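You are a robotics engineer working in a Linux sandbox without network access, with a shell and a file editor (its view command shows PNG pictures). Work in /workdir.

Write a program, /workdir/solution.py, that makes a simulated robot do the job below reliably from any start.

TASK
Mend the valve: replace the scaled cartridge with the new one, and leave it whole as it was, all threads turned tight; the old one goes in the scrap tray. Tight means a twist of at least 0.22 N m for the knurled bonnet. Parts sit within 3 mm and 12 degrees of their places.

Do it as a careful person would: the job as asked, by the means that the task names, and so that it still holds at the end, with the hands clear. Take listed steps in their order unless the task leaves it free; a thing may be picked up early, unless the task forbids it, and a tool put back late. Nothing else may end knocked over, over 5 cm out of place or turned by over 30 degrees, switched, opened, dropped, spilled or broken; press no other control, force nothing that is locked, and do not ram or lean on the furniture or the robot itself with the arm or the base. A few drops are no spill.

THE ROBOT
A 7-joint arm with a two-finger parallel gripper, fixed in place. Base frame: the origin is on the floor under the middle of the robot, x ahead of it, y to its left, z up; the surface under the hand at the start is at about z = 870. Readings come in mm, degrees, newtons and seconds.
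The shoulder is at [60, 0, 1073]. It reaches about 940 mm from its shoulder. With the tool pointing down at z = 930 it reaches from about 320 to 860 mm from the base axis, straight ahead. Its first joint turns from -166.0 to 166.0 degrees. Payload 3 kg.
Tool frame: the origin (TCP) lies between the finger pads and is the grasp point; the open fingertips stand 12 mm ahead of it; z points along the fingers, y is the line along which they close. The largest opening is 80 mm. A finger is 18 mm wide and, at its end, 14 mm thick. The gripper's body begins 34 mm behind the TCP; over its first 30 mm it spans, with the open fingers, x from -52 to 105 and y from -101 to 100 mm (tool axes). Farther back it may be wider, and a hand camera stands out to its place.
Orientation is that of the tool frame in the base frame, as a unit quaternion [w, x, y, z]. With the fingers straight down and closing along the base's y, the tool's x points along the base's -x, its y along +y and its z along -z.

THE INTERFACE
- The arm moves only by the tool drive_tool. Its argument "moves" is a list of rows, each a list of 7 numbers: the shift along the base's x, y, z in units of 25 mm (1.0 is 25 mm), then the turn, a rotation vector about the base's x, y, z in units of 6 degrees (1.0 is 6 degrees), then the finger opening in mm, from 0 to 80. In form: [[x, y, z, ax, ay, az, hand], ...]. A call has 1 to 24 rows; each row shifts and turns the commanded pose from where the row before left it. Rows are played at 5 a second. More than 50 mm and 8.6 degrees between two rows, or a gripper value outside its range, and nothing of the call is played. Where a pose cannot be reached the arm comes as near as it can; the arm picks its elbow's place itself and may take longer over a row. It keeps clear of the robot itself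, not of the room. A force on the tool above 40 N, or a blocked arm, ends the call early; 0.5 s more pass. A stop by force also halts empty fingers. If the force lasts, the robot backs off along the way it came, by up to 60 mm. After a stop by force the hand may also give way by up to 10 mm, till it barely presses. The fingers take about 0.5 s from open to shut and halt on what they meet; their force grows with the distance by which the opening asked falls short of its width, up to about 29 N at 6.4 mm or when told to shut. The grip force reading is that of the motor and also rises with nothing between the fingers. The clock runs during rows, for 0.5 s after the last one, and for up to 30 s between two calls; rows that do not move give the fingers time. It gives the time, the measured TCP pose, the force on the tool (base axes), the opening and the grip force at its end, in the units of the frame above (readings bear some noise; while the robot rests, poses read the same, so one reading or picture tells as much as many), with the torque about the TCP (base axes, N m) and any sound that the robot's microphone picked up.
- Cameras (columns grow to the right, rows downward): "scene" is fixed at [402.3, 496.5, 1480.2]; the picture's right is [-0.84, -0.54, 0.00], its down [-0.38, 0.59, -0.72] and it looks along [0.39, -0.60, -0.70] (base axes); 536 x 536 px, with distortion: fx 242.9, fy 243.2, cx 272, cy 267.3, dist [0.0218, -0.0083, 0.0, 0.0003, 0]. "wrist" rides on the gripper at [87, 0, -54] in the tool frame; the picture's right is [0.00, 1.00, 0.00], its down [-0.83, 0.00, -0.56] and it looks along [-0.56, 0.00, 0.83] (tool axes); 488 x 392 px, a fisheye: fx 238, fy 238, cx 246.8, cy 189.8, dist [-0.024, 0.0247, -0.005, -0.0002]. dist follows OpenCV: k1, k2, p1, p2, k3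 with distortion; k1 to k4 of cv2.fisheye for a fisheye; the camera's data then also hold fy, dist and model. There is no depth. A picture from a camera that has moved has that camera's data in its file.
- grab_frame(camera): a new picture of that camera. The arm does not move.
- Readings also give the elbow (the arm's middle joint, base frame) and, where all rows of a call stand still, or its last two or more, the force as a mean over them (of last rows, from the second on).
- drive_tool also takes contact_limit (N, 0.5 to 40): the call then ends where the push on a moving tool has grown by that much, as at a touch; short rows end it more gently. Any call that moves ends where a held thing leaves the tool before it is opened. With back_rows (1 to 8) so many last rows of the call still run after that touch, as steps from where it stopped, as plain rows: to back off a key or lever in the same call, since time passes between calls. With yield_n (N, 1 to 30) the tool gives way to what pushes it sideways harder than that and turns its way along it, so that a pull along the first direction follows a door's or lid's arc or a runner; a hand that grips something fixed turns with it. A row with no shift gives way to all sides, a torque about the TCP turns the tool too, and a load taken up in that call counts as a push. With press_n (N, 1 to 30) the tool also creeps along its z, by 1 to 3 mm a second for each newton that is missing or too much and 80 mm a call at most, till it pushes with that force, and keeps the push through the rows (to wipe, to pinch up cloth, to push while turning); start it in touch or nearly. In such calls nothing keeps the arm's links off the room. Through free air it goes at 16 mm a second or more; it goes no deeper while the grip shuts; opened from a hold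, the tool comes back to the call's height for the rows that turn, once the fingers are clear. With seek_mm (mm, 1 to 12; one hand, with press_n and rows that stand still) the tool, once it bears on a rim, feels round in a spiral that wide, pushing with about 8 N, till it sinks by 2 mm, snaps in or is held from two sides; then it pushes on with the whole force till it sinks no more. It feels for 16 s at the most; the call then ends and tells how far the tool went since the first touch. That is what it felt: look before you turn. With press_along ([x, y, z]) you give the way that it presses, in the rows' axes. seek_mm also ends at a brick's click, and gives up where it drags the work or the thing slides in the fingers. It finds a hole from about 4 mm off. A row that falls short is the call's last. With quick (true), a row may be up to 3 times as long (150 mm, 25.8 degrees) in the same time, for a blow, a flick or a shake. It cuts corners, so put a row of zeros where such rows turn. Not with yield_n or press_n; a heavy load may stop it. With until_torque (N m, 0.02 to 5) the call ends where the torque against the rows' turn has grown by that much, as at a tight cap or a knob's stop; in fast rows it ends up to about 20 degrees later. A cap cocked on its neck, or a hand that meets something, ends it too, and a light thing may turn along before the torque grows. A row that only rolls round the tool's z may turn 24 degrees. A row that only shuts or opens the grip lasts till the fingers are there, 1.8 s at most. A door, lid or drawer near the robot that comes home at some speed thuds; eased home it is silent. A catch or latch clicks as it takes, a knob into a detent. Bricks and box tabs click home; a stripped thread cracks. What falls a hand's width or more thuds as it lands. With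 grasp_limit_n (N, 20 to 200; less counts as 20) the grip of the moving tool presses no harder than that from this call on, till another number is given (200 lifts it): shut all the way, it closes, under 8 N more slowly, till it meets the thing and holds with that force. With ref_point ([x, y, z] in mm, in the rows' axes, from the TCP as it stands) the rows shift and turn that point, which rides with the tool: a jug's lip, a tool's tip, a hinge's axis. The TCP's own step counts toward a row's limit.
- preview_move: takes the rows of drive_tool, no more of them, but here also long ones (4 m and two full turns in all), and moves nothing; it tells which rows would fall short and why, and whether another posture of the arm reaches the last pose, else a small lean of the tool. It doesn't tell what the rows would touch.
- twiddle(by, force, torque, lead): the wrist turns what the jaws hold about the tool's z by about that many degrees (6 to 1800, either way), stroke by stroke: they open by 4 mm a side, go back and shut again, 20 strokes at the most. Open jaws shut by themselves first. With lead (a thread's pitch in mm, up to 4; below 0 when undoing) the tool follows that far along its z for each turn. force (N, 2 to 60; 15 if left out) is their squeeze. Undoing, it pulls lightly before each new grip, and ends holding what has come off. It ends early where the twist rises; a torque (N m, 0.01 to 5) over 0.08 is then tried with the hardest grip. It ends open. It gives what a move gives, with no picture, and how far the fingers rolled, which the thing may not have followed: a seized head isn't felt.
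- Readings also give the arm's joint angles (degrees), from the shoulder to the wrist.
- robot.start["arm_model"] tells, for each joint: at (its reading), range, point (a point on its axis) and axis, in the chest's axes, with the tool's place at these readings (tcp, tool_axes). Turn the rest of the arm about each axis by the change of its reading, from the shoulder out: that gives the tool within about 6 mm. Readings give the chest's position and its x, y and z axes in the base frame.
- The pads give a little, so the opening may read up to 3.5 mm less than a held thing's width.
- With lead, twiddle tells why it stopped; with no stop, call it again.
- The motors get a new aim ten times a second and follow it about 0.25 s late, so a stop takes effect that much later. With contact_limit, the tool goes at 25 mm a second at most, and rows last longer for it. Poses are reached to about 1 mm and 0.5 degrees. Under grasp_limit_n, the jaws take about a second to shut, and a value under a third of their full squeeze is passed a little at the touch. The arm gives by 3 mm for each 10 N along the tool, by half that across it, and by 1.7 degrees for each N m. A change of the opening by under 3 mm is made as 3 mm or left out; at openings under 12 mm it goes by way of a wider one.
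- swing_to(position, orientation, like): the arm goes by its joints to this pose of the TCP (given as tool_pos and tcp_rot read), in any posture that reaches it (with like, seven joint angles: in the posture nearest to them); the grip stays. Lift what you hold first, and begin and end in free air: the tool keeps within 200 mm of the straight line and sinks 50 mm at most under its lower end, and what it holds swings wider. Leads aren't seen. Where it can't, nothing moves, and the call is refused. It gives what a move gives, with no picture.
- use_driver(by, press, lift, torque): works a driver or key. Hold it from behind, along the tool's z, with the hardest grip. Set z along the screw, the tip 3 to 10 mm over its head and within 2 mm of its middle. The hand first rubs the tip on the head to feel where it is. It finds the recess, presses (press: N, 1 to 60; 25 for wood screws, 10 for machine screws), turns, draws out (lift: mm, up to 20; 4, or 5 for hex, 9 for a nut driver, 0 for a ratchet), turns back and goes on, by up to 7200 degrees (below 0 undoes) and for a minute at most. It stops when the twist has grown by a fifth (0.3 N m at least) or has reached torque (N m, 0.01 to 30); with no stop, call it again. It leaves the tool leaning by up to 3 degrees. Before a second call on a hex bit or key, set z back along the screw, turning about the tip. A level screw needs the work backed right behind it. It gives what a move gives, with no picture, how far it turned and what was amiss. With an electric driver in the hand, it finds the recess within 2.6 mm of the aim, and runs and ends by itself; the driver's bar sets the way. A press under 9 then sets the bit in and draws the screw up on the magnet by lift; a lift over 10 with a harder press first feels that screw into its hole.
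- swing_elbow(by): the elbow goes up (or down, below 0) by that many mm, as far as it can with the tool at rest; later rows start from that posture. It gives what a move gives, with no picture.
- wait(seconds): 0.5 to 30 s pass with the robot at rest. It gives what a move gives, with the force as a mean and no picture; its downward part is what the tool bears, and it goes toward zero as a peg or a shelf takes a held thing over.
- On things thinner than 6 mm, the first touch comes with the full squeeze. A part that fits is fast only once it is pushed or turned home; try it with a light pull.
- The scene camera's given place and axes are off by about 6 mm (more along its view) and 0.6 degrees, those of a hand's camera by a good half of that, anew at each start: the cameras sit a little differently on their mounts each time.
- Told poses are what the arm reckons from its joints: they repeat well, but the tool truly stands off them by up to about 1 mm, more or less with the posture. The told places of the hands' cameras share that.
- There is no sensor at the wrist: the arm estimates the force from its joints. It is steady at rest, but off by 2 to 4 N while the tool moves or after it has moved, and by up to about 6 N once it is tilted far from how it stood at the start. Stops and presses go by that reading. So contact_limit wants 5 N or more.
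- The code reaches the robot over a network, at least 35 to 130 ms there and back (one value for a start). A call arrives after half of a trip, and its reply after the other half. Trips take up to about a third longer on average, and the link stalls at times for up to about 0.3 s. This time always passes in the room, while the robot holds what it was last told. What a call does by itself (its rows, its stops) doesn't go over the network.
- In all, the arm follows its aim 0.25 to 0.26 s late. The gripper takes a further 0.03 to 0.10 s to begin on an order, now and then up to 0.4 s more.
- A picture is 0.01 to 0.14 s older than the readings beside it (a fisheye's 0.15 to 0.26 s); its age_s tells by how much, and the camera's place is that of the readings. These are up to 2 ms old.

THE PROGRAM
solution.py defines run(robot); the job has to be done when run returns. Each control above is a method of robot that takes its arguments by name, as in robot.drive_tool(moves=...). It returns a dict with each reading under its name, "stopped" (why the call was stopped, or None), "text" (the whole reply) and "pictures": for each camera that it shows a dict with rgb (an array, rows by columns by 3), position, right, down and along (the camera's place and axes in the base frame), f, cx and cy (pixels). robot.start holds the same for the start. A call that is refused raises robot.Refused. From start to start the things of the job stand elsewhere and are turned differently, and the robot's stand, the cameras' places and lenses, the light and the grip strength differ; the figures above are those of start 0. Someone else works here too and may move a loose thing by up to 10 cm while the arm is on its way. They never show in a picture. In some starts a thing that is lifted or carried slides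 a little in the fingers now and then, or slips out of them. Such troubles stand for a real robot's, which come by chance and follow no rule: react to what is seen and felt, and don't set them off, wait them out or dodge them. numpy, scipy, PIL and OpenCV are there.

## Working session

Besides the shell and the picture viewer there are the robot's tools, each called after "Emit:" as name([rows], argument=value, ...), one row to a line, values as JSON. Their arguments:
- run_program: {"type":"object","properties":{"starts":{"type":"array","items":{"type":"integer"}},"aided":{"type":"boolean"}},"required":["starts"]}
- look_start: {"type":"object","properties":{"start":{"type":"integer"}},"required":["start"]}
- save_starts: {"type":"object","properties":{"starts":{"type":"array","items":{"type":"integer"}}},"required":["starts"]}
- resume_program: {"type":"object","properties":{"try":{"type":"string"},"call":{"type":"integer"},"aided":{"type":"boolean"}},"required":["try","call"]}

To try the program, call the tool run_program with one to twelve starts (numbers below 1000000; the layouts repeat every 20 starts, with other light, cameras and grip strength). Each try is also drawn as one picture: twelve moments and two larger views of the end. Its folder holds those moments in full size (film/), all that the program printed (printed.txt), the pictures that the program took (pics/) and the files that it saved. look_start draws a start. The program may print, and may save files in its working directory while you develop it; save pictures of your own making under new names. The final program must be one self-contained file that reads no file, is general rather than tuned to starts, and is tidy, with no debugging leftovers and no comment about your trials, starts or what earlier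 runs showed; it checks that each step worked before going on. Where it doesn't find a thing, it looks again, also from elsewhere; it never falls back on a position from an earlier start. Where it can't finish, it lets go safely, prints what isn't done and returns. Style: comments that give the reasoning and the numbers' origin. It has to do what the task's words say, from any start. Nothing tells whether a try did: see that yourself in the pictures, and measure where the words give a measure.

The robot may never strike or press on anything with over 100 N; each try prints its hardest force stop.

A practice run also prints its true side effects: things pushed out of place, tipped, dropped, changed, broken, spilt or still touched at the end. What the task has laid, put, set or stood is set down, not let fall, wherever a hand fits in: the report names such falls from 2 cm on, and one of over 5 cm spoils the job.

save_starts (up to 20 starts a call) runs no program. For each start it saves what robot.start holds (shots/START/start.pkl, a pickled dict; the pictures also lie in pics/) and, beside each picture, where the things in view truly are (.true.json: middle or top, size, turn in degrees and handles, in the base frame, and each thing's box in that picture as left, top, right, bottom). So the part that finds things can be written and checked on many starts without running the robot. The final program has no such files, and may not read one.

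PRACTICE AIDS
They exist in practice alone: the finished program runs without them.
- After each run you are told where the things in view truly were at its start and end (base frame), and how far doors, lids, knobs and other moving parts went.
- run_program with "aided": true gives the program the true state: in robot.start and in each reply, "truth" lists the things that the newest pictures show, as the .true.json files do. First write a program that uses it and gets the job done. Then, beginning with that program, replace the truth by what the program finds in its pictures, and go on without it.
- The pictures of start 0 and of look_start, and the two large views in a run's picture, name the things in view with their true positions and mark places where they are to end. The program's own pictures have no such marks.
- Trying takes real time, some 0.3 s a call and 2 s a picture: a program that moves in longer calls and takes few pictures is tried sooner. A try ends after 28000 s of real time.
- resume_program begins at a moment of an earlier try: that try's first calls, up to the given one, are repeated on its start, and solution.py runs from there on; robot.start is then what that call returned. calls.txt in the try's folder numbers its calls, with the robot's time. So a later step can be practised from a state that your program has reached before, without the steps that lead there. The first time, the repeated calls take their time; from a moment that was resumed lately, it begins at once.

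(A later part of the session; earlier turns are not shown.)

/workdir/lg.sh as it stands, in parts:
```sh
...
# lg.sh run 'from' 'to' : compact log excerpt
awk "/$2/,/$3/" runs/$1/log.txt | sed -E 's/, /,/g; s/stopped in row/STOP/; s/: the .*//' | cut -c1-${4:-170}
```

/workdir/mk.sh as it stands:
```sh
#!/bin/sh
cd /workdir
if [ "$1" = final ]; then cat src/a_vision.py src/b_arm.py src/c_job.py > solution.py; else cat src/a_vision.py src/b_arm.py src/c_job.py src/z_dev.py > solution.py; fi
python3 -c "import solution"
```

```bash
                                hull(part, pose)[:, 2].max()))
        return np.array(columns)

    def awkwardness(self, tool, opening, but=None, load=np.zeros((0, 3))):
        """A cost for a tool pose; infinite if the hand, or the points of its
        load, do not fit in there. Its unit is one degree of tilt."""
        points = tool @ hand_points(opening)
        # Beyond 840 mm the arm is stretched out.
        if points[:, 2].min() < BENCH + 1.5 or strain(tool) > SWING or apart(tool.at, (0, 0)) > 840:
            return np.inf
        x, y, radius, top = self.obstacles(but).T
        both = np.vstack([points, load])
        beside = np.hypot(both[:, :1] - x, both[:, 1:2] - y) - radius
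        gap = np.maximum(beside, both[:, 2:] - top).min()
        if gap < 2.5:   # poses are good to about 2 mm
            return np.inf
        # Clutter is of unknown height: the lower the hand is over it, the worse.
        over = points[self.clutter.under(points), 2] - BENCH
        risk = 15 * len(over) / len(points) + max(0, 70 - over.min(initial=70))
        return (180 - tool.lean) + max(0, 15 - gap) + risk + strain(tool) / 30

    def best_reachable(self, options, what):
        """From (cost, tool pose, option), the cheapest option that the arm reaches."""
        for cost, tool, option in sorted(options, key=lambda one: one[0])[:40]:
            if np.isfinite(cost) and self.arm.reaches(tool):
                return option
        raise Mishap(f"there is no room for the hand to {what}")

    def clear_height(self, tool):
        """The TCP's height at which what it holds passes over the valve; a part
        is carried no higher than that."""
        if not self.held:
            return LOOK_HEIGHT
        lowest = hull(self.held.part, tool @ self.held.grip)[:, 2].min()
        return self.valve_top + 10 + max(tool.at[2] - lowest, 15)

    def travel(self, tool):
        """Go to a tool pose by a way that clears everything on the bench."""
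        height = max(self.clear_height(self.arm.pose), self.clear_height(tool))
        step = 25 if self.held else 45
        if self.arm.pose.at[2] < height - 3:
            self.arm.goto(self.arm.pose.at_height(height), step)
        self.arm.goto(tool.at_height(max(height, tool.at[2])), step)
        if tool.at[2] < height - 3:
            self.arm.goto(tool, step)

    # ---- looking

    def picture(self):
        return self.robot.grab_frame(camera="wrist")["pictures"]["wrist"]

    def look(self):
        return View(self.picture(), self.mount, self.arm.pose @ finger_points(self.arm.reading["grip_width"]))

    def look_at(self, place, headings=range(0, 360, 15)):
        """A view from almost straight above a place, at the handiest heading."""
        height = self.clear_height(self.arm.pose)
        tools = [hand((*place[:2], height), heading) @ Pose((-40, 0, 0)) for heading in headings]
        now = heading_of(self.arm.pose)
        self.travel(min(tools, key=lambda tool: self.awkwardness(tool, 0) + abs(heading_of(tool) - now) / 30))
        return self.look()

    def surveys(self):
        """Wide views from one place after another."""
        for place, heading in SURVEYS:
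            if self.arm.pose.at[2] < SURVEY_HEIGHT - 30:
                self.arm.goto(self.arm.pose.at_height(SURVEY_HEIGHT - 30))
            self.arm.goto(hand((*place, SURVEY_HEIGHT), heading))
            yield self.look()

    def survey_for(self, finder, name):
        for view in self.surveys():
            found = finder(view)
            if found:
                return found
        raise Mishap(f"the {name} was not found")

    def get_bearings(self):
        """Find the valve, and find on it how the camera sits on its mount."""
        self.valve = self.survey_for(find_valve, "valve")
        easy = easy_heading(self.valve.at)
        high = hand(self.valve.at_height(SURVEY_HEIGHT).at, easy - 45) @ Pose((30, 0, 0))
        pictures = []
        for tool in [high] + [hand(self.valve.at_height(LOOK_HEIGHT).at, easy + turn) for turn in (-45, 35, 115)]:
            self.travel(tool)
            pictures.append(self.picture())
        found = calibrate(pictures, self.valve)
        if found.support < 0.45:
            raise Mishap("the valve does not show clearly")
        self.valve, self.mount = found.pose, found.correction
        wide = View(pictures[0], self.mount)
        self.clutter = Clutter(wide, self.valve.at)
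        self.tray = find_tray(wide) or self.survey_for(find_tray, "tray")
        for pose in islice(self.leads(NEW, wide, [0]), 1):
            self.seen[NEW] = pose

    def look_at_valve(self):
        """Measure the valve afresh, from across its pipes; returns the view."""
        for _ in range(3):
            before = self.valve
            view = self.look_at(before.at, (before.yaw - 90, before.yaw + 90))
            self.valve = find_valve(view) or self.survey_for(find_valve, "valve")
            if apart(self.valve.at, before.at) < 10 and apart(self.arm.pose.at, self.valve.at) < 60:
                return view
        raise Mishap("the valve does not show clearly")

    def look_at_tray(self):
        """Measure the tray afresh, with its length across the picture."""
        for _ in range(3):
            before = self.tray
            view = self.look_at(before.at, (before.yaw - 90, before.yaw + 90))
            self.tray = find_tray(view) or self.survey_for(find_tray, "tray")
            if apart(self.tray.at, before.at) < 25:
                return view
        raise Mishap("the tray does not show clearly")

    def leads(self, part, view, leans):
        """Rough poses at which a wide view may show a loose part."""
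        places = disc(self.valve.at, 420, 4, [20])
        for other, pose in self.seen.items():
            places = places[apart(places.T, middle(other, pose)) > 25 * (other is not part)]
        # The valve's brass and its blue sleeve would pass for parts.
        x, y, _ = abs(self.valve.inverse() @ places).T
        return guesses([view], part, leans, places[(x > SLEEVE_TO) | (y > 20)], 2)

    def examine(self, part, place):
        """The pose of a part that is near a place, or None."""
        views = [self.look_at(place)]
        pose = find_standing(views[0], part, place)
        if pose:
            return pose
        # Views from a ring round the place give its height and show its ends.
        above = self.arm.pose
        for x, y in ((35, 0), (-45, 65), (-45, -65)):
            self.arm.goto(above @ Pose((x, y, 0)))
            views.append(self.look())
        return find_fallen(views, part, place)

    def locate(self, part):
        """Find a loose part: where it was last, then in ever other views."""
        def places():
            if part in self.seen:
                yield middle(part, self.seen.pop(part))
            for count, view in enumerate(self.surveys()):
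                yield from (middle(part, pose) for pose in islice(self.leads(part, view, [0, 90]), 3))
                if count == 0:      # it may have come to rest on the valve
                    yield from self.valve @ [(0, 0, 0), (70, 0, 0), (-70, 0, 0)]

        tried = []
        for place in places():
            if all(apart(place, other) > 25 for other in tried):
                tried.append(place)
                pose = self.examine(part, place)
                if pose:
                    self.seen[part] = pose
                    return pose
        raise Mishap(f"the {part.name} was not found")

    def check_grip(self, view):
        """Measure how the held part sits in the jaws: it may have slid or swung
        in the plane of the pads."""
        part, grip = self.held
        tool = self.arm.pose
        fits = []
        for x, z, tilt in [(0, 0, 0), *grid([-4, 0, 4], [0, 5], [-10, 0, 10])]:
            guess = tool @ Pose((x, 0, z), spin(y=tilt)) @ grip
            fits.append(fit([part.body, *(part.marks if part is BONNET else ())], guess, [view],
                            (3, 0.5, 3, 0.5, 4, 0), tool, (6, 4, 2, 2)))
            if fits[0].support > 0.5:
                break
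        found = max(fits, key=lambda one: one.support)
        if found.support > 0.4:
            self.held = Held(part, tool.inverse() @ found.pose)

    # ---- handling

    def handiest(self, part, grasps, further=lambda grasp: 0):
        """The best of some grasps; `further` adds the cost of what is to follow."""
        return self.best_reachable([(self.awkwardness(g.tool, g.opening, part) + further(g) - g.opening, g.tool, g)
                                    for g in grasps], f"take the {part.name}")

    def close_on(self, part, pose, grasp):
        """From just over a part, sink round it and shut the jaws."""
        self.arm.settle(grasp.tool.at_height(hull(part, pose)[:, 2].max() + 18))
        self.arm.feel_down(grasp.tool.at[2], step=4)
        if self.arm.pose.at[2] > grasp.tool.at[2] + 2.5:
            for finger in finger_points(grasp.opening):
                self.clutter.mark(grasp.tool @ finger.mean(0), 12)
            raise Mishap(f"the fingers met something at the {part.name}")
        self.arm.grip(grasp.width)
        # The jaws have drawn the part into the plane between them.
        grip = self.arm.pose.inverse() @ pose
        self.held = Held(part, grip.shifted(y=-(grip @ (0, 0, part.length / 2))[1]))

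    def pick(self, part, pose, grasp):
        """Take a loose part, after a last look in case it was moved."""
        self.arm.open(grasp.opening)
        self.travel(grasp.tool.shifted(z=55))
        found = fit([part.body], pose, [self.look()], (3, 3, 0.5, 0, 0, 0), reaches=(7, 4, 2))
        if found.support < 0.3 or apart(found.pose.at, pose.at) > 3:
            raise Mishap(f"the {part.name} has moved")
        self.close_on(part, pose, grasp)
        del self.seen[part]

    def held_pose(self):
        return self.arm.pose @ self.held.grip

    def tool_for(self, pose):
        """The tool pose that puts the held part at a pose."""
        return pose @ self.held.grip.inverse()

    def placings(self, at, further=lambda pose, rest: 0):
        """Ways to put the held part down at a place: (cost, tool pose, tool pose)."""
        part, grip = self.held
        now = heading_of(self.arm.pose)
        for tilt, rest, unsettled in footings(grip):
            for heading in range(0, 360, 15):
                tool = hand((0, 0, 0), heading, tilt)
                points = hull(part, tool @ grip)
                shift = at - (*(tool @ grip @ (0, 0, part.length / 2))[:2], points[:, 2].min())
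                tool = tool.shifted(*shift)
                cost = self.awkwardness(tool, self.arm.gripped + 12, part, points + shift)
                if np.isfinite(cost):
                    cost += 3 * unsettled + abs(heading_of(tool) - now) / 30 + further(tool @ grip, rest)
                    yield cost, tool, tool

    def let_go(self):
        # The jaws open further for a stem, so that they do not catch its corners.
        self.arm.open(self.arm.gripped + (12 if self.arm.gripped > 20 else 22))
        self.held = None
        self.arm.goto(self.arm.pose.at_height(LOOK_HEIGHT), step=25)

    def set_down(self, tool):
        """Put the held part down and let go, unless it lands on something else."""
        self.travel(tool.shifted(z=18))
        self.arm.feel_down(tool.at[2] - 10, step=2)
        # It may have slid down in the jaws by 10 mm.
        if not -8 < self.arm.pose.at[2] - tool.at[2] < 13:
            self.clutter.mark(tool.at, 20)
            raise Mishap(f"the {self.held.part.name} found no level footing")
        self.seen[self.held.part] = tool @ self.held.grip
        self.let_go()

    def bare_places(self):
        """Places on bare bench, the roomiest and nearest to the valve first."""
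        places = self.clutter.places.reshape(-1, 3)
        room = self.clutter.room().ravel()
        for x, y, radius, _ in self.obstacles(self.held.part):
            room = np.minimum(room, apart(places.T, (x, y)) - radius)
        reach = apart(places.T, (0, 0))
        merit = np.minimum(room, 80) - 0.2 * apart(places.T, self.valve.at) - np.maximum(reach - 740, 0)
        merit[(room < 35) | (reach < 380) | (reach > 800)] = -np.inf
        while np.isfinite(merit.max()):
            place = places[np.argmax(merit)]
            yield place, merit.max()
            merit[apart(places.T, place) < 35] = -np.inf

    def park(self):
        """Put the held part on bare bench: upright if the grip allows that, or
        else lying so that it can be stood up next."""
        part = self.held.part

        def next_turn(pose, rest):
            if rest == 0:
                return 0
            tool = hand(pose @ (0, 0, part.hold), bearing(pose.axes[:, 2]) + 180, LEAST_TILT)
            return 500 + min(self.awkwardness(tool, 2 * part.radius + 16, part), 200)

        options = [(cost - merit, tool, tool) for place, merit in islice(self.bare_places(), 5)
                   for cost, tool, _ in self.placings(place, next_turn)]
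        self.set_down(self.best_reachable(options, f"put the {part.name} down"))

    def stand_up(self, part):
        """Find a loose part, and turn it upright if it is not; returns its pose.

        The hand turns it by a quarter at a time: it is taken with the camera's
        side low and put down with that side high.
        """
        for _ in range(6):
            pose = self.locate(part)
            if pose.lean < 8:
                return Pose(pose.at)

            def left_to_turn(grasp):
                return 3 * min((rest + unsettled for _, rest, unsettled in footings(grasp.tool.inverse() @ pose)),
                               default=np.inf)

            self.pick(part, pose, self.handiest(part, body_grasps(part, pose), left_to_turn))
            self.park()
        raise Mishap(f"the {part.name} could not be stood up")

    def bring_over_valve(self, yaw):
        """Carry the held part over the valve, turned by `yaw` from it, and measure
        both in one picture, so that the camera's and the arm's errors drop out."""
        for _ in range(3):
            self.travel(self.tool_for(self.valve.at_height(self.valve_top + 10) @ Pose(axes=spin(z=yaw))))
            view = self.look()
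            self.check_grip(view)
            # The hand may hide one of the pipes.
            found = fit(VALVE, self.valve, [view], (1, 1, 0, 0, 0, 0.2))
            if found.support > 0.3:
                self.valve = found.pose
                return
            self.look_at_valve()
        raise Mishap("the valve does not show clearly")

    def feed(self, goal, entry, trials):
        """Lower the held part on to the valve until it stands at `goal`.

        `entry` is the height at which its foot could first touch. If it is
        held up on the way, it is lifted and offered again, moved by the next
        of `trials` (x, y and turn).
        """
        for x, y, turn in trials:
            target = goal.shifted(x, y) @ Pose(axes=spin(z=turn))
            self.arm.settle(self.tool_for(target.at_height(entry + 4)), self.held.grip.at)
            self.arm.feel_down(self.tool_for(target).at[2] - 7)
            if self.held_pose().at[2] < goal.at[2] + 3.5:
                return
            self.arm.rise(entry + 4 - self.held_pose().at[2], rest=1)
            self.check_grip(self.look())
        raise Mishap(f"the {self.held.part.name} does not go on to the valve")

    # ---- the bonnet's thread

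    def bonnet_pose(self):
        return self.valve.at_height(BONNET_SEAT + PITCH * np.clip(self.unscrewed, 0, THREAD) / 360)

    def take_bonnet_on_valve(self, heading):
        pose = self.bonnet_pose()
        grasp = Grasp(hand(pose @ (0, 0, BONNET_GRIP), heading), BONNET_OPENING, BONNET_WIDTH)
        self.arm.open(grasp.opening)
        self.travel(grasp.tool.at_height(LOOK_HEIGHT))
        self.close_on(BONNET, pose, grasp)
        self.held = None    # it is gripped, but the valve still bears it

    def regrip(self, heading):
        """Take the bonnet anew at a heading, at the height its thread has brought it to."""
        self.arm.open(BONNET_OPENING)
        self.arm.roll(heading - heading_of(self.arm.pose))
        self.arm.rise(self.bonnet_pose().at[2] + BONNET_GRIP - self.arm.pose.at[2])
        self.arm.grip(BONNET_WIDTH)

    def across_pipes(self):
        """The handier of the two headings at which the camera sees both pipes."""
        easy = easy_heading(self.valve.at)
        return easy + wrap(2 * (self.valve.yaw + 90 - easy)) / 2

    def loosen(self):
        """Break the gripped bonnet free, and see that the valve stays behind."""
        for press in (PRESS, 2 * PRESS, 3 * PRESS):
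            # The twist is gone after some 15 degrees; a little more without
            # pressing shows whether it is.
            self.arm.rise(-press)
            self.arm.roll(24, step=2)
            self.arm.rise(press)
            self.arm.roll(12, step=4, rest=1)
            valve = find_valve(self.look())
            if not valve:
                raise Mishap("the valve does not show clearly")
            spun = wrap(valve.yaw - self.valve.yaw)
            if spun < 6:
                self.unscrewed = 36 - spun
                return
            self.arm.roll(-spun, step=4)
        raise Mishap("the valve turns along with the bonnet")

    def unscrew(self):
        """Turn the bonnet off, stroke by stroke; ends holding it."""
        self.take_bonnet_on_valve(self.across_pipes() - 36)
        if self.unscrewed < 30:
            self.loosen()
        # The last stroke runs well past the thread's end, so that the bonnet
        # is never let go while it is only just free.
        for _ in range(14):
            self.regrip(easy_heading(self.valve.at) - STROKE / 2)
            left = max(THREAD + 105 - self.unscrewed, 120)
            last = left <= STROKE
            if last:
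                unloaded = self.arm.load()
                self.arm.rise(1.5)
            self.unscrewed += self.arm.roll(left / np.ceil(left / STROKE))
            if last:
                # The bonnet weighs 1.5 N and the valve over 13 N.
                self.arm.rise(4, step=2)
                if self.arm.load() > unloaded - 6:
                    self.held = Held(BONNET, Pose((0, 0, BONNET_GRIP), DOWN))
                    return
                self.arm.rise(-5.5, step=2)
        raise Mishap("the bonnet does not come off")

    def tighten(self):
        """One stroke of small steps. Returns the twist if it ended with the bonnet tight."""
        self.arm.rise(-PRESS)
        twists = []
        while len(twists) * NUDGE < STROKE:
            self.arm.play([(0, 0, -PITCH * NUDGE / 360, 0, 0, -NUDGE)])
            twists.append(self.arm.reading["moment"][2])
            # The wrist's own friction, 0.15 N m at the most, is in the reading.
            idle = min(np.median(twists[:-6]), 0.15) if len(twists) > 12 else 0.15
            if len(twists) >= 3 and np.mean(twists[-3:]) - idle > TIGHT:
                return np.mean(twists[-3:]) - idle
        return None

    def screw_down(self):
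        """Run the bonnet down its thread and tighten it; returns the twist."""
        first = easy_heading(self.valve.at) + STROKE / 2
        # Fast strokes stop 70 degrees short of the seat: met at speed, it
        # would spin the valve. For the same reason they end at any drag.
        drags = 0
        while self.unscrewed > 75 and drags < 2:
            self.regrip(first)
            left = self.unscrewed - 70
            stroke = left / np.ceil(left / STROKE)
            self.arm.rise(-PITCH * stroke / 360)
            turned = -self.arm.roll(-stroke, until_torque=0.35)
            self.unscrewed -= turned
            drags = drags + 1 if turned < min(stroke - 10, 40) else 0
        for _ in range(9):
            self.regrip(first)
            twist = self.tighten()
            self.unscrewed = 0 if twist else max(self.unscrewed - STROKE, 0)
            if twist:
                self.let_go()
                return twist
        raise Mishap("the bonnet does not get tight")

    # ---- the steps of the job; each can be begun again after a mishap

    def take_off_bonnet(self):
        view = self.look_at_valve()
        if height_on_valve(view, self.valve, BONNET, BONNET_SEAT) is None:
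            self.stand_up(BONNET)
        else:
            self.unscrew()
            self.park()
        if not cartridge_in(self.look_at_valve(), self.valve):
            raise Mishap("the bonnet is still on")

    def is_home(self, part, view):
        """Whether this cartridge is in the valve, and all the way down."""
        if cartridge_in(view, self.valve) is not part:
            return False
        height = height_on_valve(view, self.valve, part, CARTRIDGE_SEAT)
        return height is not None and abs(height) < 4

    def scrap_old_cartridge(self):
        if self.is_home(OLD, self.look_at_valve()):
            pose = self.valve.at_height(CARTRIDGE_SEAT)
            self.valve_top = NECK_TOP
            grasp = self.handiest(OLD, stem_grasps(pose), lambda g: abs(heading_of(g.tool) - self.across_pipes()) / 10)
            self.arm.open(grasp.opening)
            self.travel(grasp.tool.at_height(LOOK_HEIGHT))
            self.close_on(OLD, pose, grasp)
            self.arm.rise(NECK_TOP + 10 - CARTRIDGE_SEAT)
        else:
            pose = self.locate(OLD)
            self.pick(OLD, pose, self.handiest(OLD, body_grasps(OLD, pose)))
        self.look_at_tray()
        self.set_down(self.best_reachable(self.placings(self.tray.at), "reach into the tray"))
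        self.check_scrap()

    def check_scrap(self):
        self.look_at_tray()
        x, y, _ = self.tray.inverse() @ middle(OLD, self.locate(OLD))
        if abs(x) > TRAY_SIZE[0] / 2 - 12 or abs(y) > TRAY_SIZE[1] / 2 - 12:
            raise Mishap("the old cartridge is not in the tray")

    def fit_new_cartridge(self):
        if not self.is_home(NEW, self.look_at_valve()):
            pose = self.stand_up(NEW)
            keyed = find_key(self.look_at(pose.at), pose)
            if not keyed:
                raise Mishap("the new cartridge's mark does not show")

            def at_valve(grasp):
                return self.awkwardness(self.valve.at_height(LOOK_HEIGHT) @ keyed.inverse() @ grasp.tool, 30)

            self.pick(NEW, keyed, self.handiest(NEW, stem_grasps(keyed), at_valve))
            self.bring_over_valve(0)
            self.feed(self.valve.at_height(CARTRIDGE_SEAT), NECK_TOP,
                      [(0, 0, 0), (0, 0, 0), (1.2, 0, 0), (-1.2, 0, 0), (0, 1.2, 0), (0, -1.2, 0), (0, 0, 5), (0, 0, -5)])
            self.let_go()
            if not self.is_home(NEW, self.look_at_valve()):
                raise Mishap("the new cartridge is not home")
        self.valve_top = CARTRIDGE_SEAT + STEM_TOP

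    def put_on_bonnet(self):
        if height_on_valve(self.look_at_valve(), self.valve, BONNET, BONNET_SEAT) is None:
            pose = self.stand_up(BONNET)
            self.pick(BONNET, pose, self.handiest(BONNET, body_grasps(BONNET, pose)))
            yaw = self.held_pose().yaw + self.across_pipes() - heading_of(self.arm.pose) - self.valve.yaw
            self.unscrewed = THREAD
            self.bring_over_valve(yaw)
            # The thread's first turn holds it up 3 mm, until the jaws let go.
            self.feed(self.bonnet_pose() @ Pose((0, 0, 3), spin(z=yaw)), self.valve_top,
                      [(0, 0, 0), (0, 0, 0), (1.5, 0, 0), (-1.5, 0, 0), (0, 1.5, 0), (0, -1.5, 0)])
            self.arm.open(BONNET_OPENING)
            self.held = None
            self.arm.settle(hand(self.bonnet_pose() @ (0, 0, BONNET_GRIP), heading_of(self.arm.pose)))
        else:
            self.take_bonnet_on_valve(self.across_pipes())
        twist = self.screw_down()
        height = height_on_valve(self.look_at_valve(), self.valve, BONNET, BONNET_SEAT)
        if height is None or height > 2:
            raise Mishap("the bonnet is not down")
        print(f"The bonnet is tight, at {twist:.2f} N m.")

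    def recover(self):
        """Empty the hand safely and take it clear."""
        if self.held and self.arm.gripped:
            return self.park()
        self.held = None
        self.arm.open(min(self.arm.reading["grip_width"] + 14, 80))
        self.arm.goto(self.arm.pose.at_height(max(LOOK_HEIGHT, self.arm.pose.at[2])), step=25)

    def attempt(self, step):
        """Do a step, beginning it again after each mishap. False if it never works."""
        for count in range(ATTEMPTS + 1):
            try:
                while count and not self.recovered():
                    self.recover()
                if count < ATTEMPTS:
                    step()
                    return True
            except (Mishap, self.robot.Refused) as mishap:
                print(f"{step.__name__}: {mishap}")
        return False


def run(robot):
    job = Job(robot)
    for step in (job.get_bearings, job.take_off_bonnet, job.scrap_old_cartridge, job.fit_new_cartridge, job.put_on_bonnet):
        for attempt in range(4):
            try:
                if attempt:
                    job.recover()
                step()
                break
            except Mishap as mishap:
                print(step.__name__, mishap)
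        else:
            return
EOF
python3 - <<'EOF'
s=open('/workdir/src/c_job.py').read()
old=s[s.index('\n    def attempt(self, step):'):s.index('\n\ndef run(')]
s=s.replace(old,'')
open('/workdir/src/c_job.py','w').write(s)
s=open('/workdir/src/b_arm.py').read()
s=s.replace('''    def roll(self, by, step=23.9, **stops):''','''    def roll(self, by, step=23.9, rest=0, **stops):''').replace('''        self.play([(0, 0, 0, 0, 0, by / count)] * count, **stops)''','''        self.play([(0, 0, 0, 0, 0, by / count)] * count + [np.zeros(6)] * rest, **stops)''')
open('/workdir/src/b_arm.py','w').write(s)
s=open('/workdir/src/z_dev.py').read()
s=s.replace("'get_bearings look_at_valve check_valve on_valve spot locate locate_tray check_grip handiest close_on pick set_down park feed unscrew screw_down tighten take_off_bonnet scrap_old_cartridge fit_new_cartridge put_on_bonnet recover stand_up turn_over'","'get_bearings look_at_valve is_home examine locate look_at_tray check_grip handiest close_on pick set_down park feed loosen unscrew screw_down tighten take_off_bonnet scrap_old_cartridge fit_new_cartridge put_on_bonnet recover stand_up bring_over_valve check_scrap'")
s=s.replace("if name == 'locate_tray'","if name == 'look_at_tray'").replace("('check_valve', 'look_at_valve', 'get_bearings')","('bring_over_valve', 'look_at_valve', 'get_bearings')")
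s=s.replace("if who in ('check_grip', 'check_valve', 'pick', 'calibrate')","if who in ('check_grip', 'bring_over_valve', 'pick', 'find_standing', 'find_fallen')")
s=s.replace("    if isinstance(x, (int, str","    if isinstance(x, np.ndarray): return str(np.round(x).tolist())\n    if isinstance(x, (int, str")
s=s.replace("    setattr(cls, name, g)","    g.__name__ = name; setattr(cls, name, g)")
s=s.replace("def run(robot):","""_hov = height_on_valve
def height_on_valve(*a):
    r = _hov(*a); LOG('<< height_on_valve', _f(a[2]), _f(r)); return r
def run(robot):""")
open('/workdir/src/z_dev.py','w').write(s)
EOF
./mk.sh && cat > t12.py <<'EOF'
from t3 import *
ims=[]
for r in sorted(glob.glob(sys.argv[1]))[:8]:
    d6,_=load(r[5:],6); d=pickle.load(open(r+'/02.pkl','rb')); v=View(d['pic'],Pose(*d6['mount'])); c=Clutter(v,d6['valve'].at)
    im=sample(v.rgb,v.project(c.places)); im[c.map]=im[c.map]*.5+(127,0,127)
    j=Job(R()); j.valve=d6['valve']; j.clutter=c; j.tray=find_tray(v); j.held=Held(BONNET,Pose((0,0,19),DOWN))
    t=time.time()
    for p in islice(j.leads(NEW,v,[0]),1): j.seen[NEW]=p
    print(r,round(time.time()-t,1),j.seen[NEW].at.round(),d['truth']['new cartridge']['centre'])
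    im=cv2.resize(im.astype(np.uint8),None,fx=1.8,fy=1.8)
    for k,(p,m) in enumerate(islice(j.bare_places(),5)):
        q=(p[:2]-c.corner)/4*1.8; cv2.circle(im,(int(q[1]),int(q[0])),11 if k==0 else 4,(0,255,0),1)
    ims.append(im[::-1,::-1][:290].copy())
sheet(ims,4)
EOF
python3 t12.py 'runs/015_*'
```

```text
runs/015_start10 0.0 [508. 354. 869.] [509.0, 346.0, 900.0]
runs/015_start11 0.0 [417. 334. 869.] [418.0, 328.0, 900.0]
runs/015_start12 0.0 [453. 267. 869.] [450.0, 257.0, 900.0]
runs/015_start13 0.0 [521. 242. 869.] [519.0, 241.0, 900.0]
runs/015_start14 0.0 [455. 259. 869.] [455.0, 262.0, 900.0]
runs/015_start15 0.0 [469. 423. 869.] [468.0, 419.0, 900.0]
runs/015_start16 0.0 [403. 340. 869.] [403.0, 337.0, 900.0]
runs/015_start17 0.0 [456. 313. 869.] [455.0, 311.0, 900.0]
```

View /workdir/a.png

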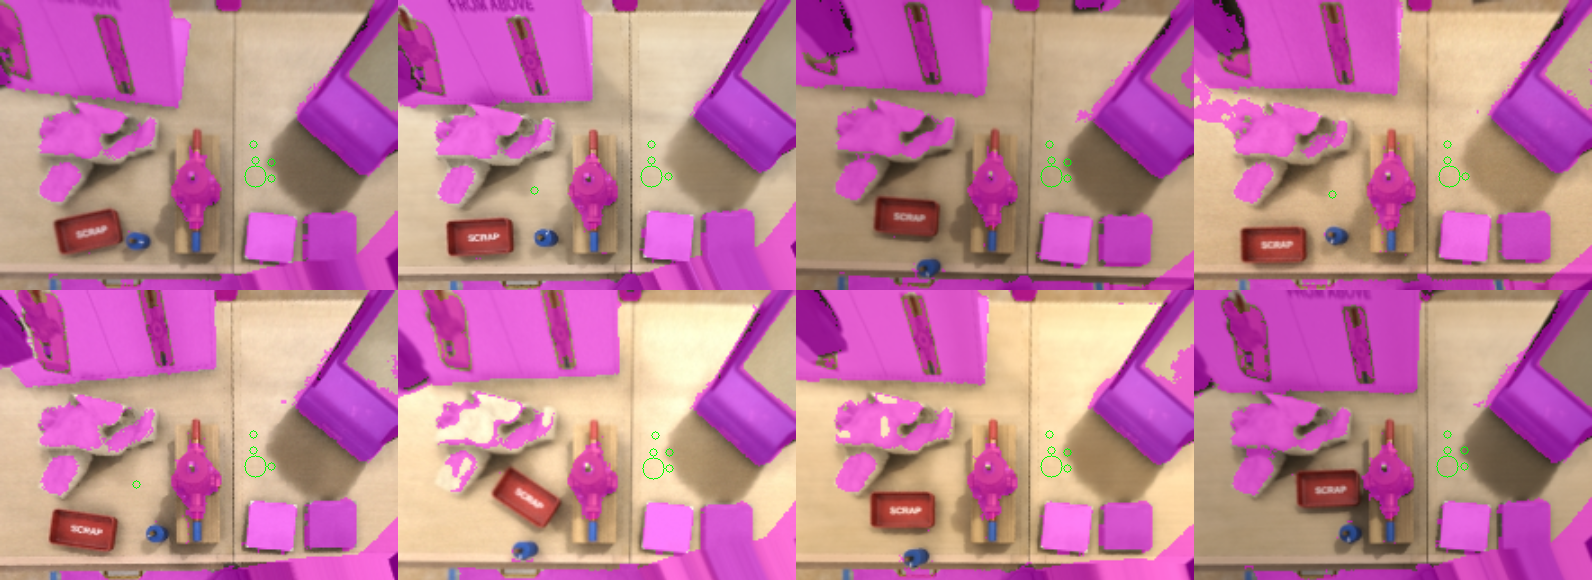

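Emit:
run_program(starts=[10,11,12,13,14,17], aided=true)

```text
start 10: the program ran to its end; ended at 350 s after 258 calls; force stops 0; side effects: none; picture: runs/020_start10/film.png
truly, at the start (base frame, mm): new cartridge middle [509.0, 346.0, 900.0], turned -10.0 degrees; knurled bonnet middle [605.0, 225.0, 973.0], turned -90.0 degrees; scaled cartridge middle [604.0, 225.0, 972.0], turned -90.0 degrees; tray top [530.0, 459.0, 874.0], turned -78.0 degrees; shower valve middle [605.0, 225.0, 920.0], turned -90.0 degrees; stone sample middle [520.0, 69.0, 878.0], turned -96.0 degrees; scrap tray middle [530.0, 459.0, 881.0], turned -78.0 degrees; stone sample middle [521.0, -62.0, 878.0], turned -90.0 degrees
truly, at the end (base frame, mm): new cartridge middle [603.0, 228.0, 972.0], turned -90.0 degrees; knurled bonnet middle [604.0, 227.0, 973.0], turned -52.0 degrees; scaled cartridge middle [528.0, 461.0, 904.0], turned -150.0 degrees; tray top [530.0, 459.0, 874.0], turned -78.0 degrees; shower valve middle [604.0, 227.0, 920.0], turned -91.0 degrees; canvas drop cloth middle [717.0, 445.0, 891.0], its own corners [[695.0, 453.0, 872.0], [773.0, 321.0, 871.0], [711.0, 394.0, 928.0], [612.0, 581.0, 872.0]], 17% lying open; scrap tray middle [530.0, 459.0, 881.0], turned -78.0 degrees; stone sample middle [520.0, 69.0, 878.0], turned -96.0 degrees; island cabinet drawer middle [631.0, 450.0, 740.0], slid to 0.0 (shut 0.0, open 400.0); stone sample middle [521.0, -62.0, 878.0], turned -90.0 degrees; shower valve leaflet middle [924.0, 468.0, 1003.0], turned -97.0 degrees; flood light head middle [758.0, -95.0, 1023.0], turned to 0.0 degrees (shut 0.0, open 60.0)
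truly, parts that move: flood light head turns from 0 (shut) to 60 (open) degrees: 0 at the start, 0 to 0 on the way, 0 at the end; island cabinet drawer slides from 0 (shut) to 400 (open) mm: 0 at the start, 0 to 0 on the way, 0 at the end; drawer cabinet drawer slides from 0 (shut) to 400 (open) mm: 0 at the start, 0 to 0 on the way, 0 at the end; flood light switch turns from 0 (shut) to 50 (open) degrees: -0 at the start, -0 to -0 on the way, -0 at the end
The bonnet is tight, at 0.49 N m.

start 11: the program ran to its end; ended at 343 s after 267 calls; force stops 0; side effects: none; picture: runs/020_start11/film.png
truly, at the start (base frame, mm): new cartridge middle [418.0, 328.0, 900.0], turned 47.0 degrees; knurled bonnet middle [505.0, 225.0, 973.0], turned -90.0 degrees; scaled cartridge middle [504.0, 225.0, 972.0], turned -90.0 degrees; tray top [421.0, 474.0, 874.0], turned -87.0 degrees; stone sample middle [420.0, 69.0, 878.0], turned -96.0 degrees; shower valve middle [505.0, 225.0, 920.0], turned -90.0 degrees; flood light head middle [658.0, -95.0, 1023.0], turned to 0.0 degrees (shut 0.0, open 60.0); stone sample middle [421.0, -62.0, 878.0], turned -90.0 degrees
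truly, at the end (base frame, mm): new cartridge middle [504.0, 228.0, 972.0], turned -92.0 degrees; knurled bonnet middle [506.0, 228.0, 973.0], turned -52.0 degrees; scaled cartridge middle [422.0, 472.0, 904.0], turned -15.0 degrees; tray top [421.0, 474.0, 874.0], turned -87.0 degrees; shower valve middle [506.0, 228.0, 920.0], turned -90.0 degrees; canvas drop cloth middle [617.0, 445.0, 891.0], its own corners [[595.0, 453.0, 872.0], [673.0, 321.0, 871.0], [611.0, 394.0, 928.0], [512.0, 581.0, 872.0]], 17% lying open; stone sample middle [420.0, 69.0, 878.0], turned -96.0 degrees; scrap tray middle [421.0, 474.0, 881.0], turned -87.0 degrees; shower valve leaflet middle [812.0, 443.0, 1003.0], turned -89.0 degrees; island cabinet drawer middle [531.0, 450.0, 740.0], slid to 0.0 (shut 0.0, open 400.0); stone sample middle [421.0, -62.0, 878.0], turned -90.0 degrees
truly, parts that move: flood light head turns from 0 (shut) to 60 (open) degrees: 0 at the start, 0 to 0 on the way, 0 at the end; island cabinet drawer slides from 0 (shut) to 400 (open) mm: 0 at the start, 0 to 0 on the way, 0 at the end; drawer cabinet drawer slides from 0 (shut) to 400 (open) mm: 0 at the start, 0 to 0 on the way, 0 at the end
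fit_new_cartridge the new cartridge has moved
The bonnet is tight, at 0.35 N m.

start 12: the program ran to its end; ended at 332 s after 266 calls; force stops 0; side effects: none; picture: runs/020_start12/film.png
truly, at the start (base frame, mm): new cartridge middle [450.0, 257.0, 900.0], turned -66.0 degrees; knurled bonnet middle [605.0, 125.0, 973.0], turned -90.0 degrees; scaled cartridge middle [604.0, 125.0, 972.0], turned -90.0 degrees; tray top [558.0, 311.0, 874.0], turned -93.0 degrees; stone sample middle [520.0, -30.0, 878.0], turned -96.0 degrees; stone sample middle [521.0, -162.0, 878.0], turned -90.0 degrees; shower valve middle [605.0, 125.0, 920.0], turned -90.0 degrees; flood light head middle [758.0, -194.0, 1023.0], turned to 0.0 degrees (shut 0.0, open 60.0); cup hinge middle [520.0, -138.0, 725.0], turned 13.0 degrees
truly, at the end (base frame, mm): new cartridge middle [604.0, 128.0, 972.0], turned -89.0 degrees; knurled bonnet middle [606.0, 127.0, 973.0], turned -27.0 degrees; scaled cartridge middle [556.0, 312.0, 904.0], turned -120.0 degrees; tray top [558.0, 311.0, 874.0], turned -93.0 degrees; shower valve middle [606.0, 127.0, 920.0], turned -90.0 degrees; scrap tray middle [558.0, 311.0, 881.0], turned -93.0 degrees; canvas drop cloth middle [717.0, 345.0, 891.0], its own corners [[694.0, 353.0, 872.0], [772.0, 221.0, 871.0], [711.0, 295.0, 928.0], [612.0, 481.0, 872.0]], 17% lying open; stone sample middle [520.0, -30.0, 878.0], turned -96.0 degrees; island cabinet drawer middle [631.0, 350.0, 740.0], slid to 0.0 (shut 0.0, open 400.0); shower valve leaflet middle [935.0, 359.0, 1003.0], turned -92.0 degrees; flood light head middle [758.0, -194.0, 1023.0], turned to 0.0 degrees (shut 0.0, open 60.0)
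truly, parts that move: flood light head turns from 0 (shut) to 60 (open) degrees: 0 at the start, 0 to 0 on the way, 0 at the end; island cabinet drawer slides from 0 (shut) to 400 (open) mm: 0 at the start, 0 to 0 on the way, 0 at the end; drawer cabinet drawer slides from 0 (shut) to 400 (open) mm: 0 at the start, 0 to 0 on the way, 0 at the end
The bonnet is tight, at 0.38 N m.

start 13: the program ran to its end; ended at 309 s after 252 calls; force stops 0; side effects: none; picture: runs/020_start13/film.png
truly, at the start (base frame, mm): new cartridge middle [519.0, 241.0, 900.0], turned -103.0 degrees; knurled bonnet middle [605.0, 125.0, 973.0], turned -90.0 degrees; scaled cartridge middle [604.0, 125.0, 972.0], turned -90.0 degrees; tray top [502.0, 380.0, 874.0], turned -89.0 degrees; stone sample middle [521.0, -162.0, 878.0], turned -90.0 degrees; stone sample middle [520.0, -30.0, 878.0], turned -96.0 degrees; flood light head middle [758.0, -194.0, 1023.0], turned to 0.0 degrees (shut 0.0, open 60.0); shower valve middle [605.0, 125.0, 920.0], turned -90.0 degrees
truly, at the end (base frame, mm): new cartridge middle [604.0, 128.0, 972.0], turned -89.0 degrees; knurled bonnet middle [605.0, 127.0, 973.0], turned -44.0 degrees; scaled cartridge middle [501.0, 381.0, 904.0], turned -165.0 degrees; tray top [502.0, 380.0, 874.0], turned -89.0 degrees; shower valve middle [605.0, 127.0, 920.0], turned -90.0 degrees; canvas drop cloth middle [717.0, 345.0, 891.0], its own corners [[694.0, 353.0, 872.0], [772.0, 221.0, 871.0], [711.0, 295.0, 928.0], [612.0, 481.0, 872.0]], 17% lying open; stone sample middle [520.0, -30.0, 878.0], turned -96.0 degrees; scrap tray middle [502.0, 380.0, 881.0], turned -89.0 degrees; island cabinet drawer middle [631.0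, 350.0, 740.0], slid to 0.0 (shut 0.0, open 400.0); shower valve leaflet middle [939.0, 321.0, 1003.0], turned -93.0 degrees; stone sample middle [521.0, -162.0, 878.0], turned -90.0 degrees
truly, parts that move: flood light head turns from 0 (shut) to 60 (open) degrees: 0 at the start, 0 to 0 on the way, 0 at the end; island cabinet drawer slides from 0 (shut) to 400 (open) mm: 0 at the start, 0 to 0 on the way, 0 at the end; drawer cabinet drawer slides from 0 (shut) to 400 (open) mm: 0 at the start, 0 to 0 on the way, 0 at the end
The bonnet is tight, at 0.36 N m.

start 14: the program ran to its end; ended at 312 s after 242 calls; force stops 0; side effects: none; picture: runs/020_start14/film.png
truly, at the start (base frame, mm): new cartridge middle [455.0, 262.0, 900.0], turned -157.0 degrees; knurled bonnet middle [555.0, 175.0, 973.0], turned -90.0 degrees; scaled cartridge middle [554.0, 175.0, 972.0], turned -90.0 degrees; tray top [465.0, 422.0, 874.0], turned -99.0 degrees; shower valve middle [555.0, 175.0, 920.0], turned -90.0 degrees; scrap tray middle [465.0, 422.0, 881.0], turned -99.0 degrees; stone sample middle [470.0, 19.0, 878.0], turned -96.0 degrees
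truly, at the end (base frame, mm): new cartridge middle [554.0, 176.0, 972.0], turned -90.0 degrees; knurled bonnet middle [555.0, 176.0, 973.0], turned -47.0 degrees; scaled cartridge middle [465.0, 421.0, 904.0], turned -15.0 degrees; tray top [465.0, 422.0, 874.0], turned -99.0 degrees; shower valve middle [555.0, 176.0, 920.0], turned -90.0 degrees; canvas drop cloth middle [667.0, 395.0, 891.0], its own corners [[645.0, 403.0, 872.0], [723.0, 271.0, 871.0], [661.0, 344.0, 928.0], [562.0, 531.0, 872.0]], 17% lying open; stone sample middle [470.0, 19.0, 878.0], turned -96.0 degrees; scrap tray middle [465.0, 422.0, 881.0], turned -99.0 degrees; island cabinet drawer middle [581.0, 400.0, 740.0], slid to 0.0 (shut 0.0, open 400.0); shower valve leaflet middle [895.0, 351.0, 1003.0], turned -85.0 degrees; stone sample middle [471.0, -112.0, 878.0], turned -90.0 degrees; flood light head middle [708.0, -145.0, 1023.0], turned to 0.0 degrees (shut 0.0, open 60.0)
truly, parts that move: flood light head turns from 0 (shut) to 60 (open) degrees: 0 at the start, 0 to 0 on the way, 0 at the end; island cabinet drawer slides from 0 (shut) to 400 (open) mm: 0 at the start, 0 to 0 on the way, 0 at the end; drawer cabinet drawer slides from 0 (shut) to 400 (open) mm: 0 at the start, 0 to 0 on the way, 0 at the end
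The bonnet is tight, at 0.36 N m.

start 17: the program ran to its end; ended at 347 s after 272 calls; force stops 0; side effects: none; picture: runs/020_start17/film.png
truly, at the start (base frame, mm): new cartridge middle [455.0, 311.0, 900.0], turned -81.0 degrees; knurled bonnet middle [555.0, 225.0, 973.0], turned -90.0 degrees; scaled cartridge middle [554.0, 225.0, 972.0], turned -90.0 degrees; tray top [552.0, 361.0, 874.0], turned -88.0 degrees; scrap tray middle [552.0, 361.0, 881.0], turned -88.0 degrees; shower valve middle [555.0, 225.0, 920.0], turned -90.0 degrees; stone sample middle [470.0, 70.0, 878.0], turned -96.0 degrees
truly, at the end (base frame, mm): new cartridge middle [556.0, 228.0, 972.0], turned -90.0 degrees; knurled bonnet middle [557.0, 227.0, 973.0], turned 39.0 degrees; scaled cartridge middle [552.0, 359.0, 904.0], turned -60.0 degrees; tray top [552.0, 361.0, 874.0], turned -88.0 degrees; shower valve middle [557.0, 227.0, 920.0], turned -90.0 degrees; scrap tray middle [552.0, 361.0, 881.0], turned -88.0 degrees; canvas drop cloth middle [667.0, 445.0, 891.0], its own corners [[644.0, 453.0, 872.0], [722.0, 321.0, 871.0], [661.0, 395.0, 928.0], [562.0, 581.0, 872.0]], 17% lying open; stone sample middle [470.0, 70.0, 878.0], turned -96.0 degrees; shower valve leaflet middle [865.0, 378.0, 1003.0], turned -91.0 degrees; island cabinet drawer middle [581.0, 450.0, 740.0], slid to 0.0 (shut 0.0, open 400.0)
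truly, parts that move: flood light head turns from 0 (shut) to 60 (open) degrees: 0 at the start, 0 to 0 on the way, 0 at the end; island cabinet drawer slides from 0 (shut) to 400 (open) mm: 0 at the start, 0 to 0 on the way, 0 at the end; drawer cabinet drawer slides from 0 (shut) to 400 (open) mm: 0 at the start, 0 to 0 on the way, 0 at the end; flood light switch turns from 0 (shut) to 50 (open) degrees: -0 at the start, -0 to -0 on the way, -0 at the end
put_on_bonnet the bonnet has moved
The bonnet is tight, at 0.45 N m.
```

```bash
cd /workdir && ./mk.sh && for s in 10 11 12 13 14 17; do echo "== $s"; grep -E "^!!|calibrate|height_on_valve|fit (pick|bring|check_grip|find_fallen)" runs/020_start$s/log.txt | sed -E 's/Fit\(<.*sup ([0-9.]+)\)/\1/; s/ +fit //; s/<< //; s/height_on_valve/h/; s/ cartridge//' | tr '\n' ';' | cut -c1-900; echo; grep -E "fit find_standing|^<< examine" runs/020_start$s/log.txt | sed -E 's/.*sup ([0-9.]+)\)/\1/; s/<< examine//' | tr '\n' ' ' | cut -c1-600; echo; done
```

```text
== 10
calibrate 0.71;h bonnet -0.91;h old 0.17;find_fallen 0.68;find_fallen 0.67;find_fallen 0.40;find_fallen 0.33;find_fallen 0.46;find_fallen 0.51;pick 0.76;check_grip 0.68;bring_over_valve 0.27;check_grip 0.71;bring_over_valve 0.21;check_grip 0.69;bring_over_valve 0.34;h new 1.07;h bonnet None;pick 0.52;check_grip 0.69;bring_over_valve 0.71;h bonnet -0.85;

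0.54 0.34 0.23 0.21  <[528.4, 461.8, 875.7] yaw -0.0 lean 0.9>  0.66 0.09 0.04 0.09  <[508.5, 348.7, 870.3] yaw 0.0 lean 0.0>  0.74 0.38 0.23 0.20  <[703.4, 106.2, 870.1] yaw 0.0 lean 0.0>  

== 11
calibrate 0.80;h bonnet -1.17;h old -0.74;pick 0.00;!! pick the new has moved;!! fit_new_cartridge the new has moved;find_fallen 0.35;find_fallen 0.29;find_fallen 0.34;find_fallen 0.22;pick 0.74;check_grip 0.66;bring_over_valve 0.31;h new 0.31;h bonnet None;pick 0.60;check_grip 0.73;bring_over_valve 0.80;h bonnet -2.13;

0.75 0.42 0.35 0.33  <[421.5, 474.4, 870.8] yaw 0.0 lean 0.0>  0.66 0.10 0.09 0.15  <[417.8, 330.1, 870.2] yaw 0.0 lean 0.0>   None  0.74 0.29 0.15 0.08  <[389.3, 378.5, 870.4] yaw 0.0 lean 0.0>  0.81 0.23 0.29 0.09  <[594.4, 107.4, 870.2] yaw 0.0 lean 0.0>  

== 12
calibrate 0.65;h bonnet -1.81;h old -1.12;find_fallen 0.57;find_fallen 0.47;find_fallen 0.41;find_fallen 0.49;find_fallen 0.27;find_fallen 0.33;find_fallen 0.54;find_fallen 0.56;find_fallen 0.26;find_fallen 0.30;find_fallen 0.23;find_fallen 0.22;pick 0.64;check_grip 0.61;bring_over_valve 0.38;h new 0.20;h bonnet None;find_fallen 0.54;find_fallen 0.37;find_fallen 0.23;find_fallen 0.32;find_fallen 0.32;find_fallen 0.25;pick 0.55;check_grip 0.76;bring_over_valve 0.71;h bonnet -1.79;

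0.62 0.20 0.36 0.19  <[557.1, 313.7, 875.4] yaw -0.0 lean 2.0>  0.60 0.15 0.09 0.07  <[450.5, 258.9, 871.4] yaw -0.0 lean 0.3>  0.64 0.25 0.23 0.21  <[694.0, 7.8, 867.5] yaw 0.0 lean 2.5>  

== 13
calibrate 0.71;h bonnet -0.84;h old -0.37;find_fallen 0.67;find_fallen 0.67;find_fallen 0.30;find_fallen 0.45;find_fallen 0.26;find_fallen 0.35;pick 0.57;check_grip 0.59;bring_over_valve 0.76;h new 1.61;h bonnet None;pick 0.54;check_grip 0.75;bring_over_valve 0.71;h bonnet -1.23;

0.74 0.40 0.43 0.34  <[503.7, 380.8, 870.8] yaw 0.0 lean 0.0>  0.59 0.10 0.15 0.12  <[520.4, 242.4, 870.2] yaw 0.0 lean 0.3>  0.71 0.40 0.24 0.20  <[705.4, 5.7, 870.3] yaw 0.0 lean 0.0>  

== 14
calibrate 0.79;h bonnet -1.18;h old -0.35;pick 0.74;check_grip 0.77;bring_over_valve 0.42;h new 1.23;h bonnet None;pick 0.59;check_grip 0.87;bring_over_valve 0.84;h bonnet -0.91;

0.66 0.36 0.33 0.33  <[463.2, 422.0, 870.7] yaw 0.0 lean 0.0>  0.83 0.18 0.09 0.24  <[455.4, 260.5, 870.3] yaw 0.0 lean 0.0>  0.88 0.34 0.27 0.30  <[643.0, 53.2, 870.4] yaw 0.0 lean 0.0>  

== 17
calibrate 0.68;h bonnet -0.43;h old 0.23;find_fallen 0.70;find_fallen 0.69;find_fallen 0.32;find_fallen 0.28;find_fallen 0.43;find_fallen 0.28;pick 0.69;check_grip 0.77;bring_over_valve 0.36;h new 1.57;h bonnet None;pick 0.08;!! pick the bonnet has moved;!! put_on_bonnet the bonnet has moved;h bonnet None;pick 0.58;check_grip 0.74;bring_over_valve 0.77;h bonnet -0.33;

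0.79 0.31 0.35 0.33  <[554.8, 360.8, 870.8] yaw 0.0 lean 0.0>  0.63 0.15 0.07 0.07  <[457.9, 311.7, 870.8] yaw 0.0 lean 0.5>  0.72 0.39 0.31 0.16  <[645.2, 105.5, 869.9] yaw 0.0 lean 0.0>   None  0.70 0.45 0.17 0.19  <[557.9, 57.9, 869.7] yaw 0.0 lean 0.0>  
```

```bash
cd /workdir && for s in 10 11 12 13 14 17; do echo "== $s"; awk '/^>> tighten/,/^<< tighten/' runs/020_start$s/log.txt | grep -o "Mz [-0-9.]*" | cut -c4- | tr '\n' ' ' | awk '{n=NF; printf "n=%d idle:", n; for(i=2;i<=7;i++) printf " %s",$i; printf " ... "; for(i=n-11;i<=n;i++) printf " %s",$i; print ""}'; awk '/^>> tighten/,/^<< tighten/' runs/020_start$s/log.txt | grep "^#" | tail -9 | grep -oE "h[-0-9.]+ |K\[[0-9,]+\][-0-9]+|V\[[0-9,]+\][-0-9]+" | sed -E 's/\[[0-9,]+\]//' | tr '\n' ' '; echo; done
```

```text
== 10
n=42 idle: -0.02 0.01 -0.15 -0.05 -0.06 0.05 ...  0.18 0.15 0.12 -0.05 0.09 0.03 0.03 0.11 0.25 0.26 0.56 0.83
h107.4  K-37 V-90 h105.3  K-39 V-90 h103.5  K-41 V-90 h101.3  K-43 V-90 h99.7  K-45 V-90 h97.7  K-47 V-90 h95.8  K-49 V-90 h94.1  K-50 V-90 h92.3  K-52 V-91 
== 11
n=41 idle: -0.06 -0.08 0.05 0.08 0.0 -0.1 ...  -0.03 0.0 -0.04 -0.09 -0.06 0.04 -0.02 0.0 0.09 0.22 0.3 0.42
h112.7  K-38 V-90 h110.9  K-40 V-90 h109.0  K-41 V-90 h106.8  K-44 V-90 h105.0  K-45 V-90 h103.2  K-47 V-90 h101.4  K-49 V-90 h99.7  K-51 V-90 h97.7  K-52 V-90 
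== 12
n=45 idle: 0.07 0.15 0.13 0.12 0.14 0.09 ...  0.06 0.05 0.07 0.15 0.21 0.13 0.15 0.2 0.26 0.43 0.55 0.46
h92.8  K-13 V-90 h90.5  K-15 V-90 h88.4  K-18 V-90 h86.5  K-19 V-90 h84.9  K-21 V-90 h82.9  K-23 V-90 h81.0  K-25 V-90 h79.3  K-26 V-90 h77.2  K-27 V-90 
== 13
n=44 idle: 0.11 0.05 0.05 0.01 -0.07 -0.02 ...  0.14 0.24 0.14 0.01 -0.03 0.03 0.23 0.34 0.08 0.27 0.38 0.47
h94.5  K-33 V-90 h92.6  K-35 V-90 h90.4  K-37 V-90 h88.5  K-39 V-90 h87.0  K-40 V-90 h84.8  K-41 V-90 h83.1  K-41 V-90 h81.2  K-43 V-90 h79.6  K-44 V-90 
== 14
n=41 idle: -0.16 -0.14 -0.11 -0.15 -0.07 -0.11 ...  -0.07 -0.01 0.09 0.09 0.07 0.04 0.05 0.05 0.17 0.14 0.26 0.48
h106.3  K-32 V-90 h104.3  K-34 V-90 h102.3  K-36 V-90 h100.6  K-38 V-90 h98.4  K-40 V-90 h96.3  K-42 V-90 h94.6  K-44 V-90 h92.9  K-45 V-90 h91.1  K-47 V-90 
== 17
n=42 idle: 0.0 -0.1 -0.17 -0.09 -0.07 -0.19 ...  0.0 -0.07 -0.16 -0.1 -0.19 -0.23 -0.34 -0.3 0.06 0.18 0.36 0.55
h108.8  K54 V-90 h106.8  K52 V-90 h104.5  K50 V-90 h102.9  K48 V-90 h101.1  K46 V-90 h99.3  K44 V-90 h97.5  K43 V-90 h95.8  K41 V-90 h93.9  K39 V-91 
```

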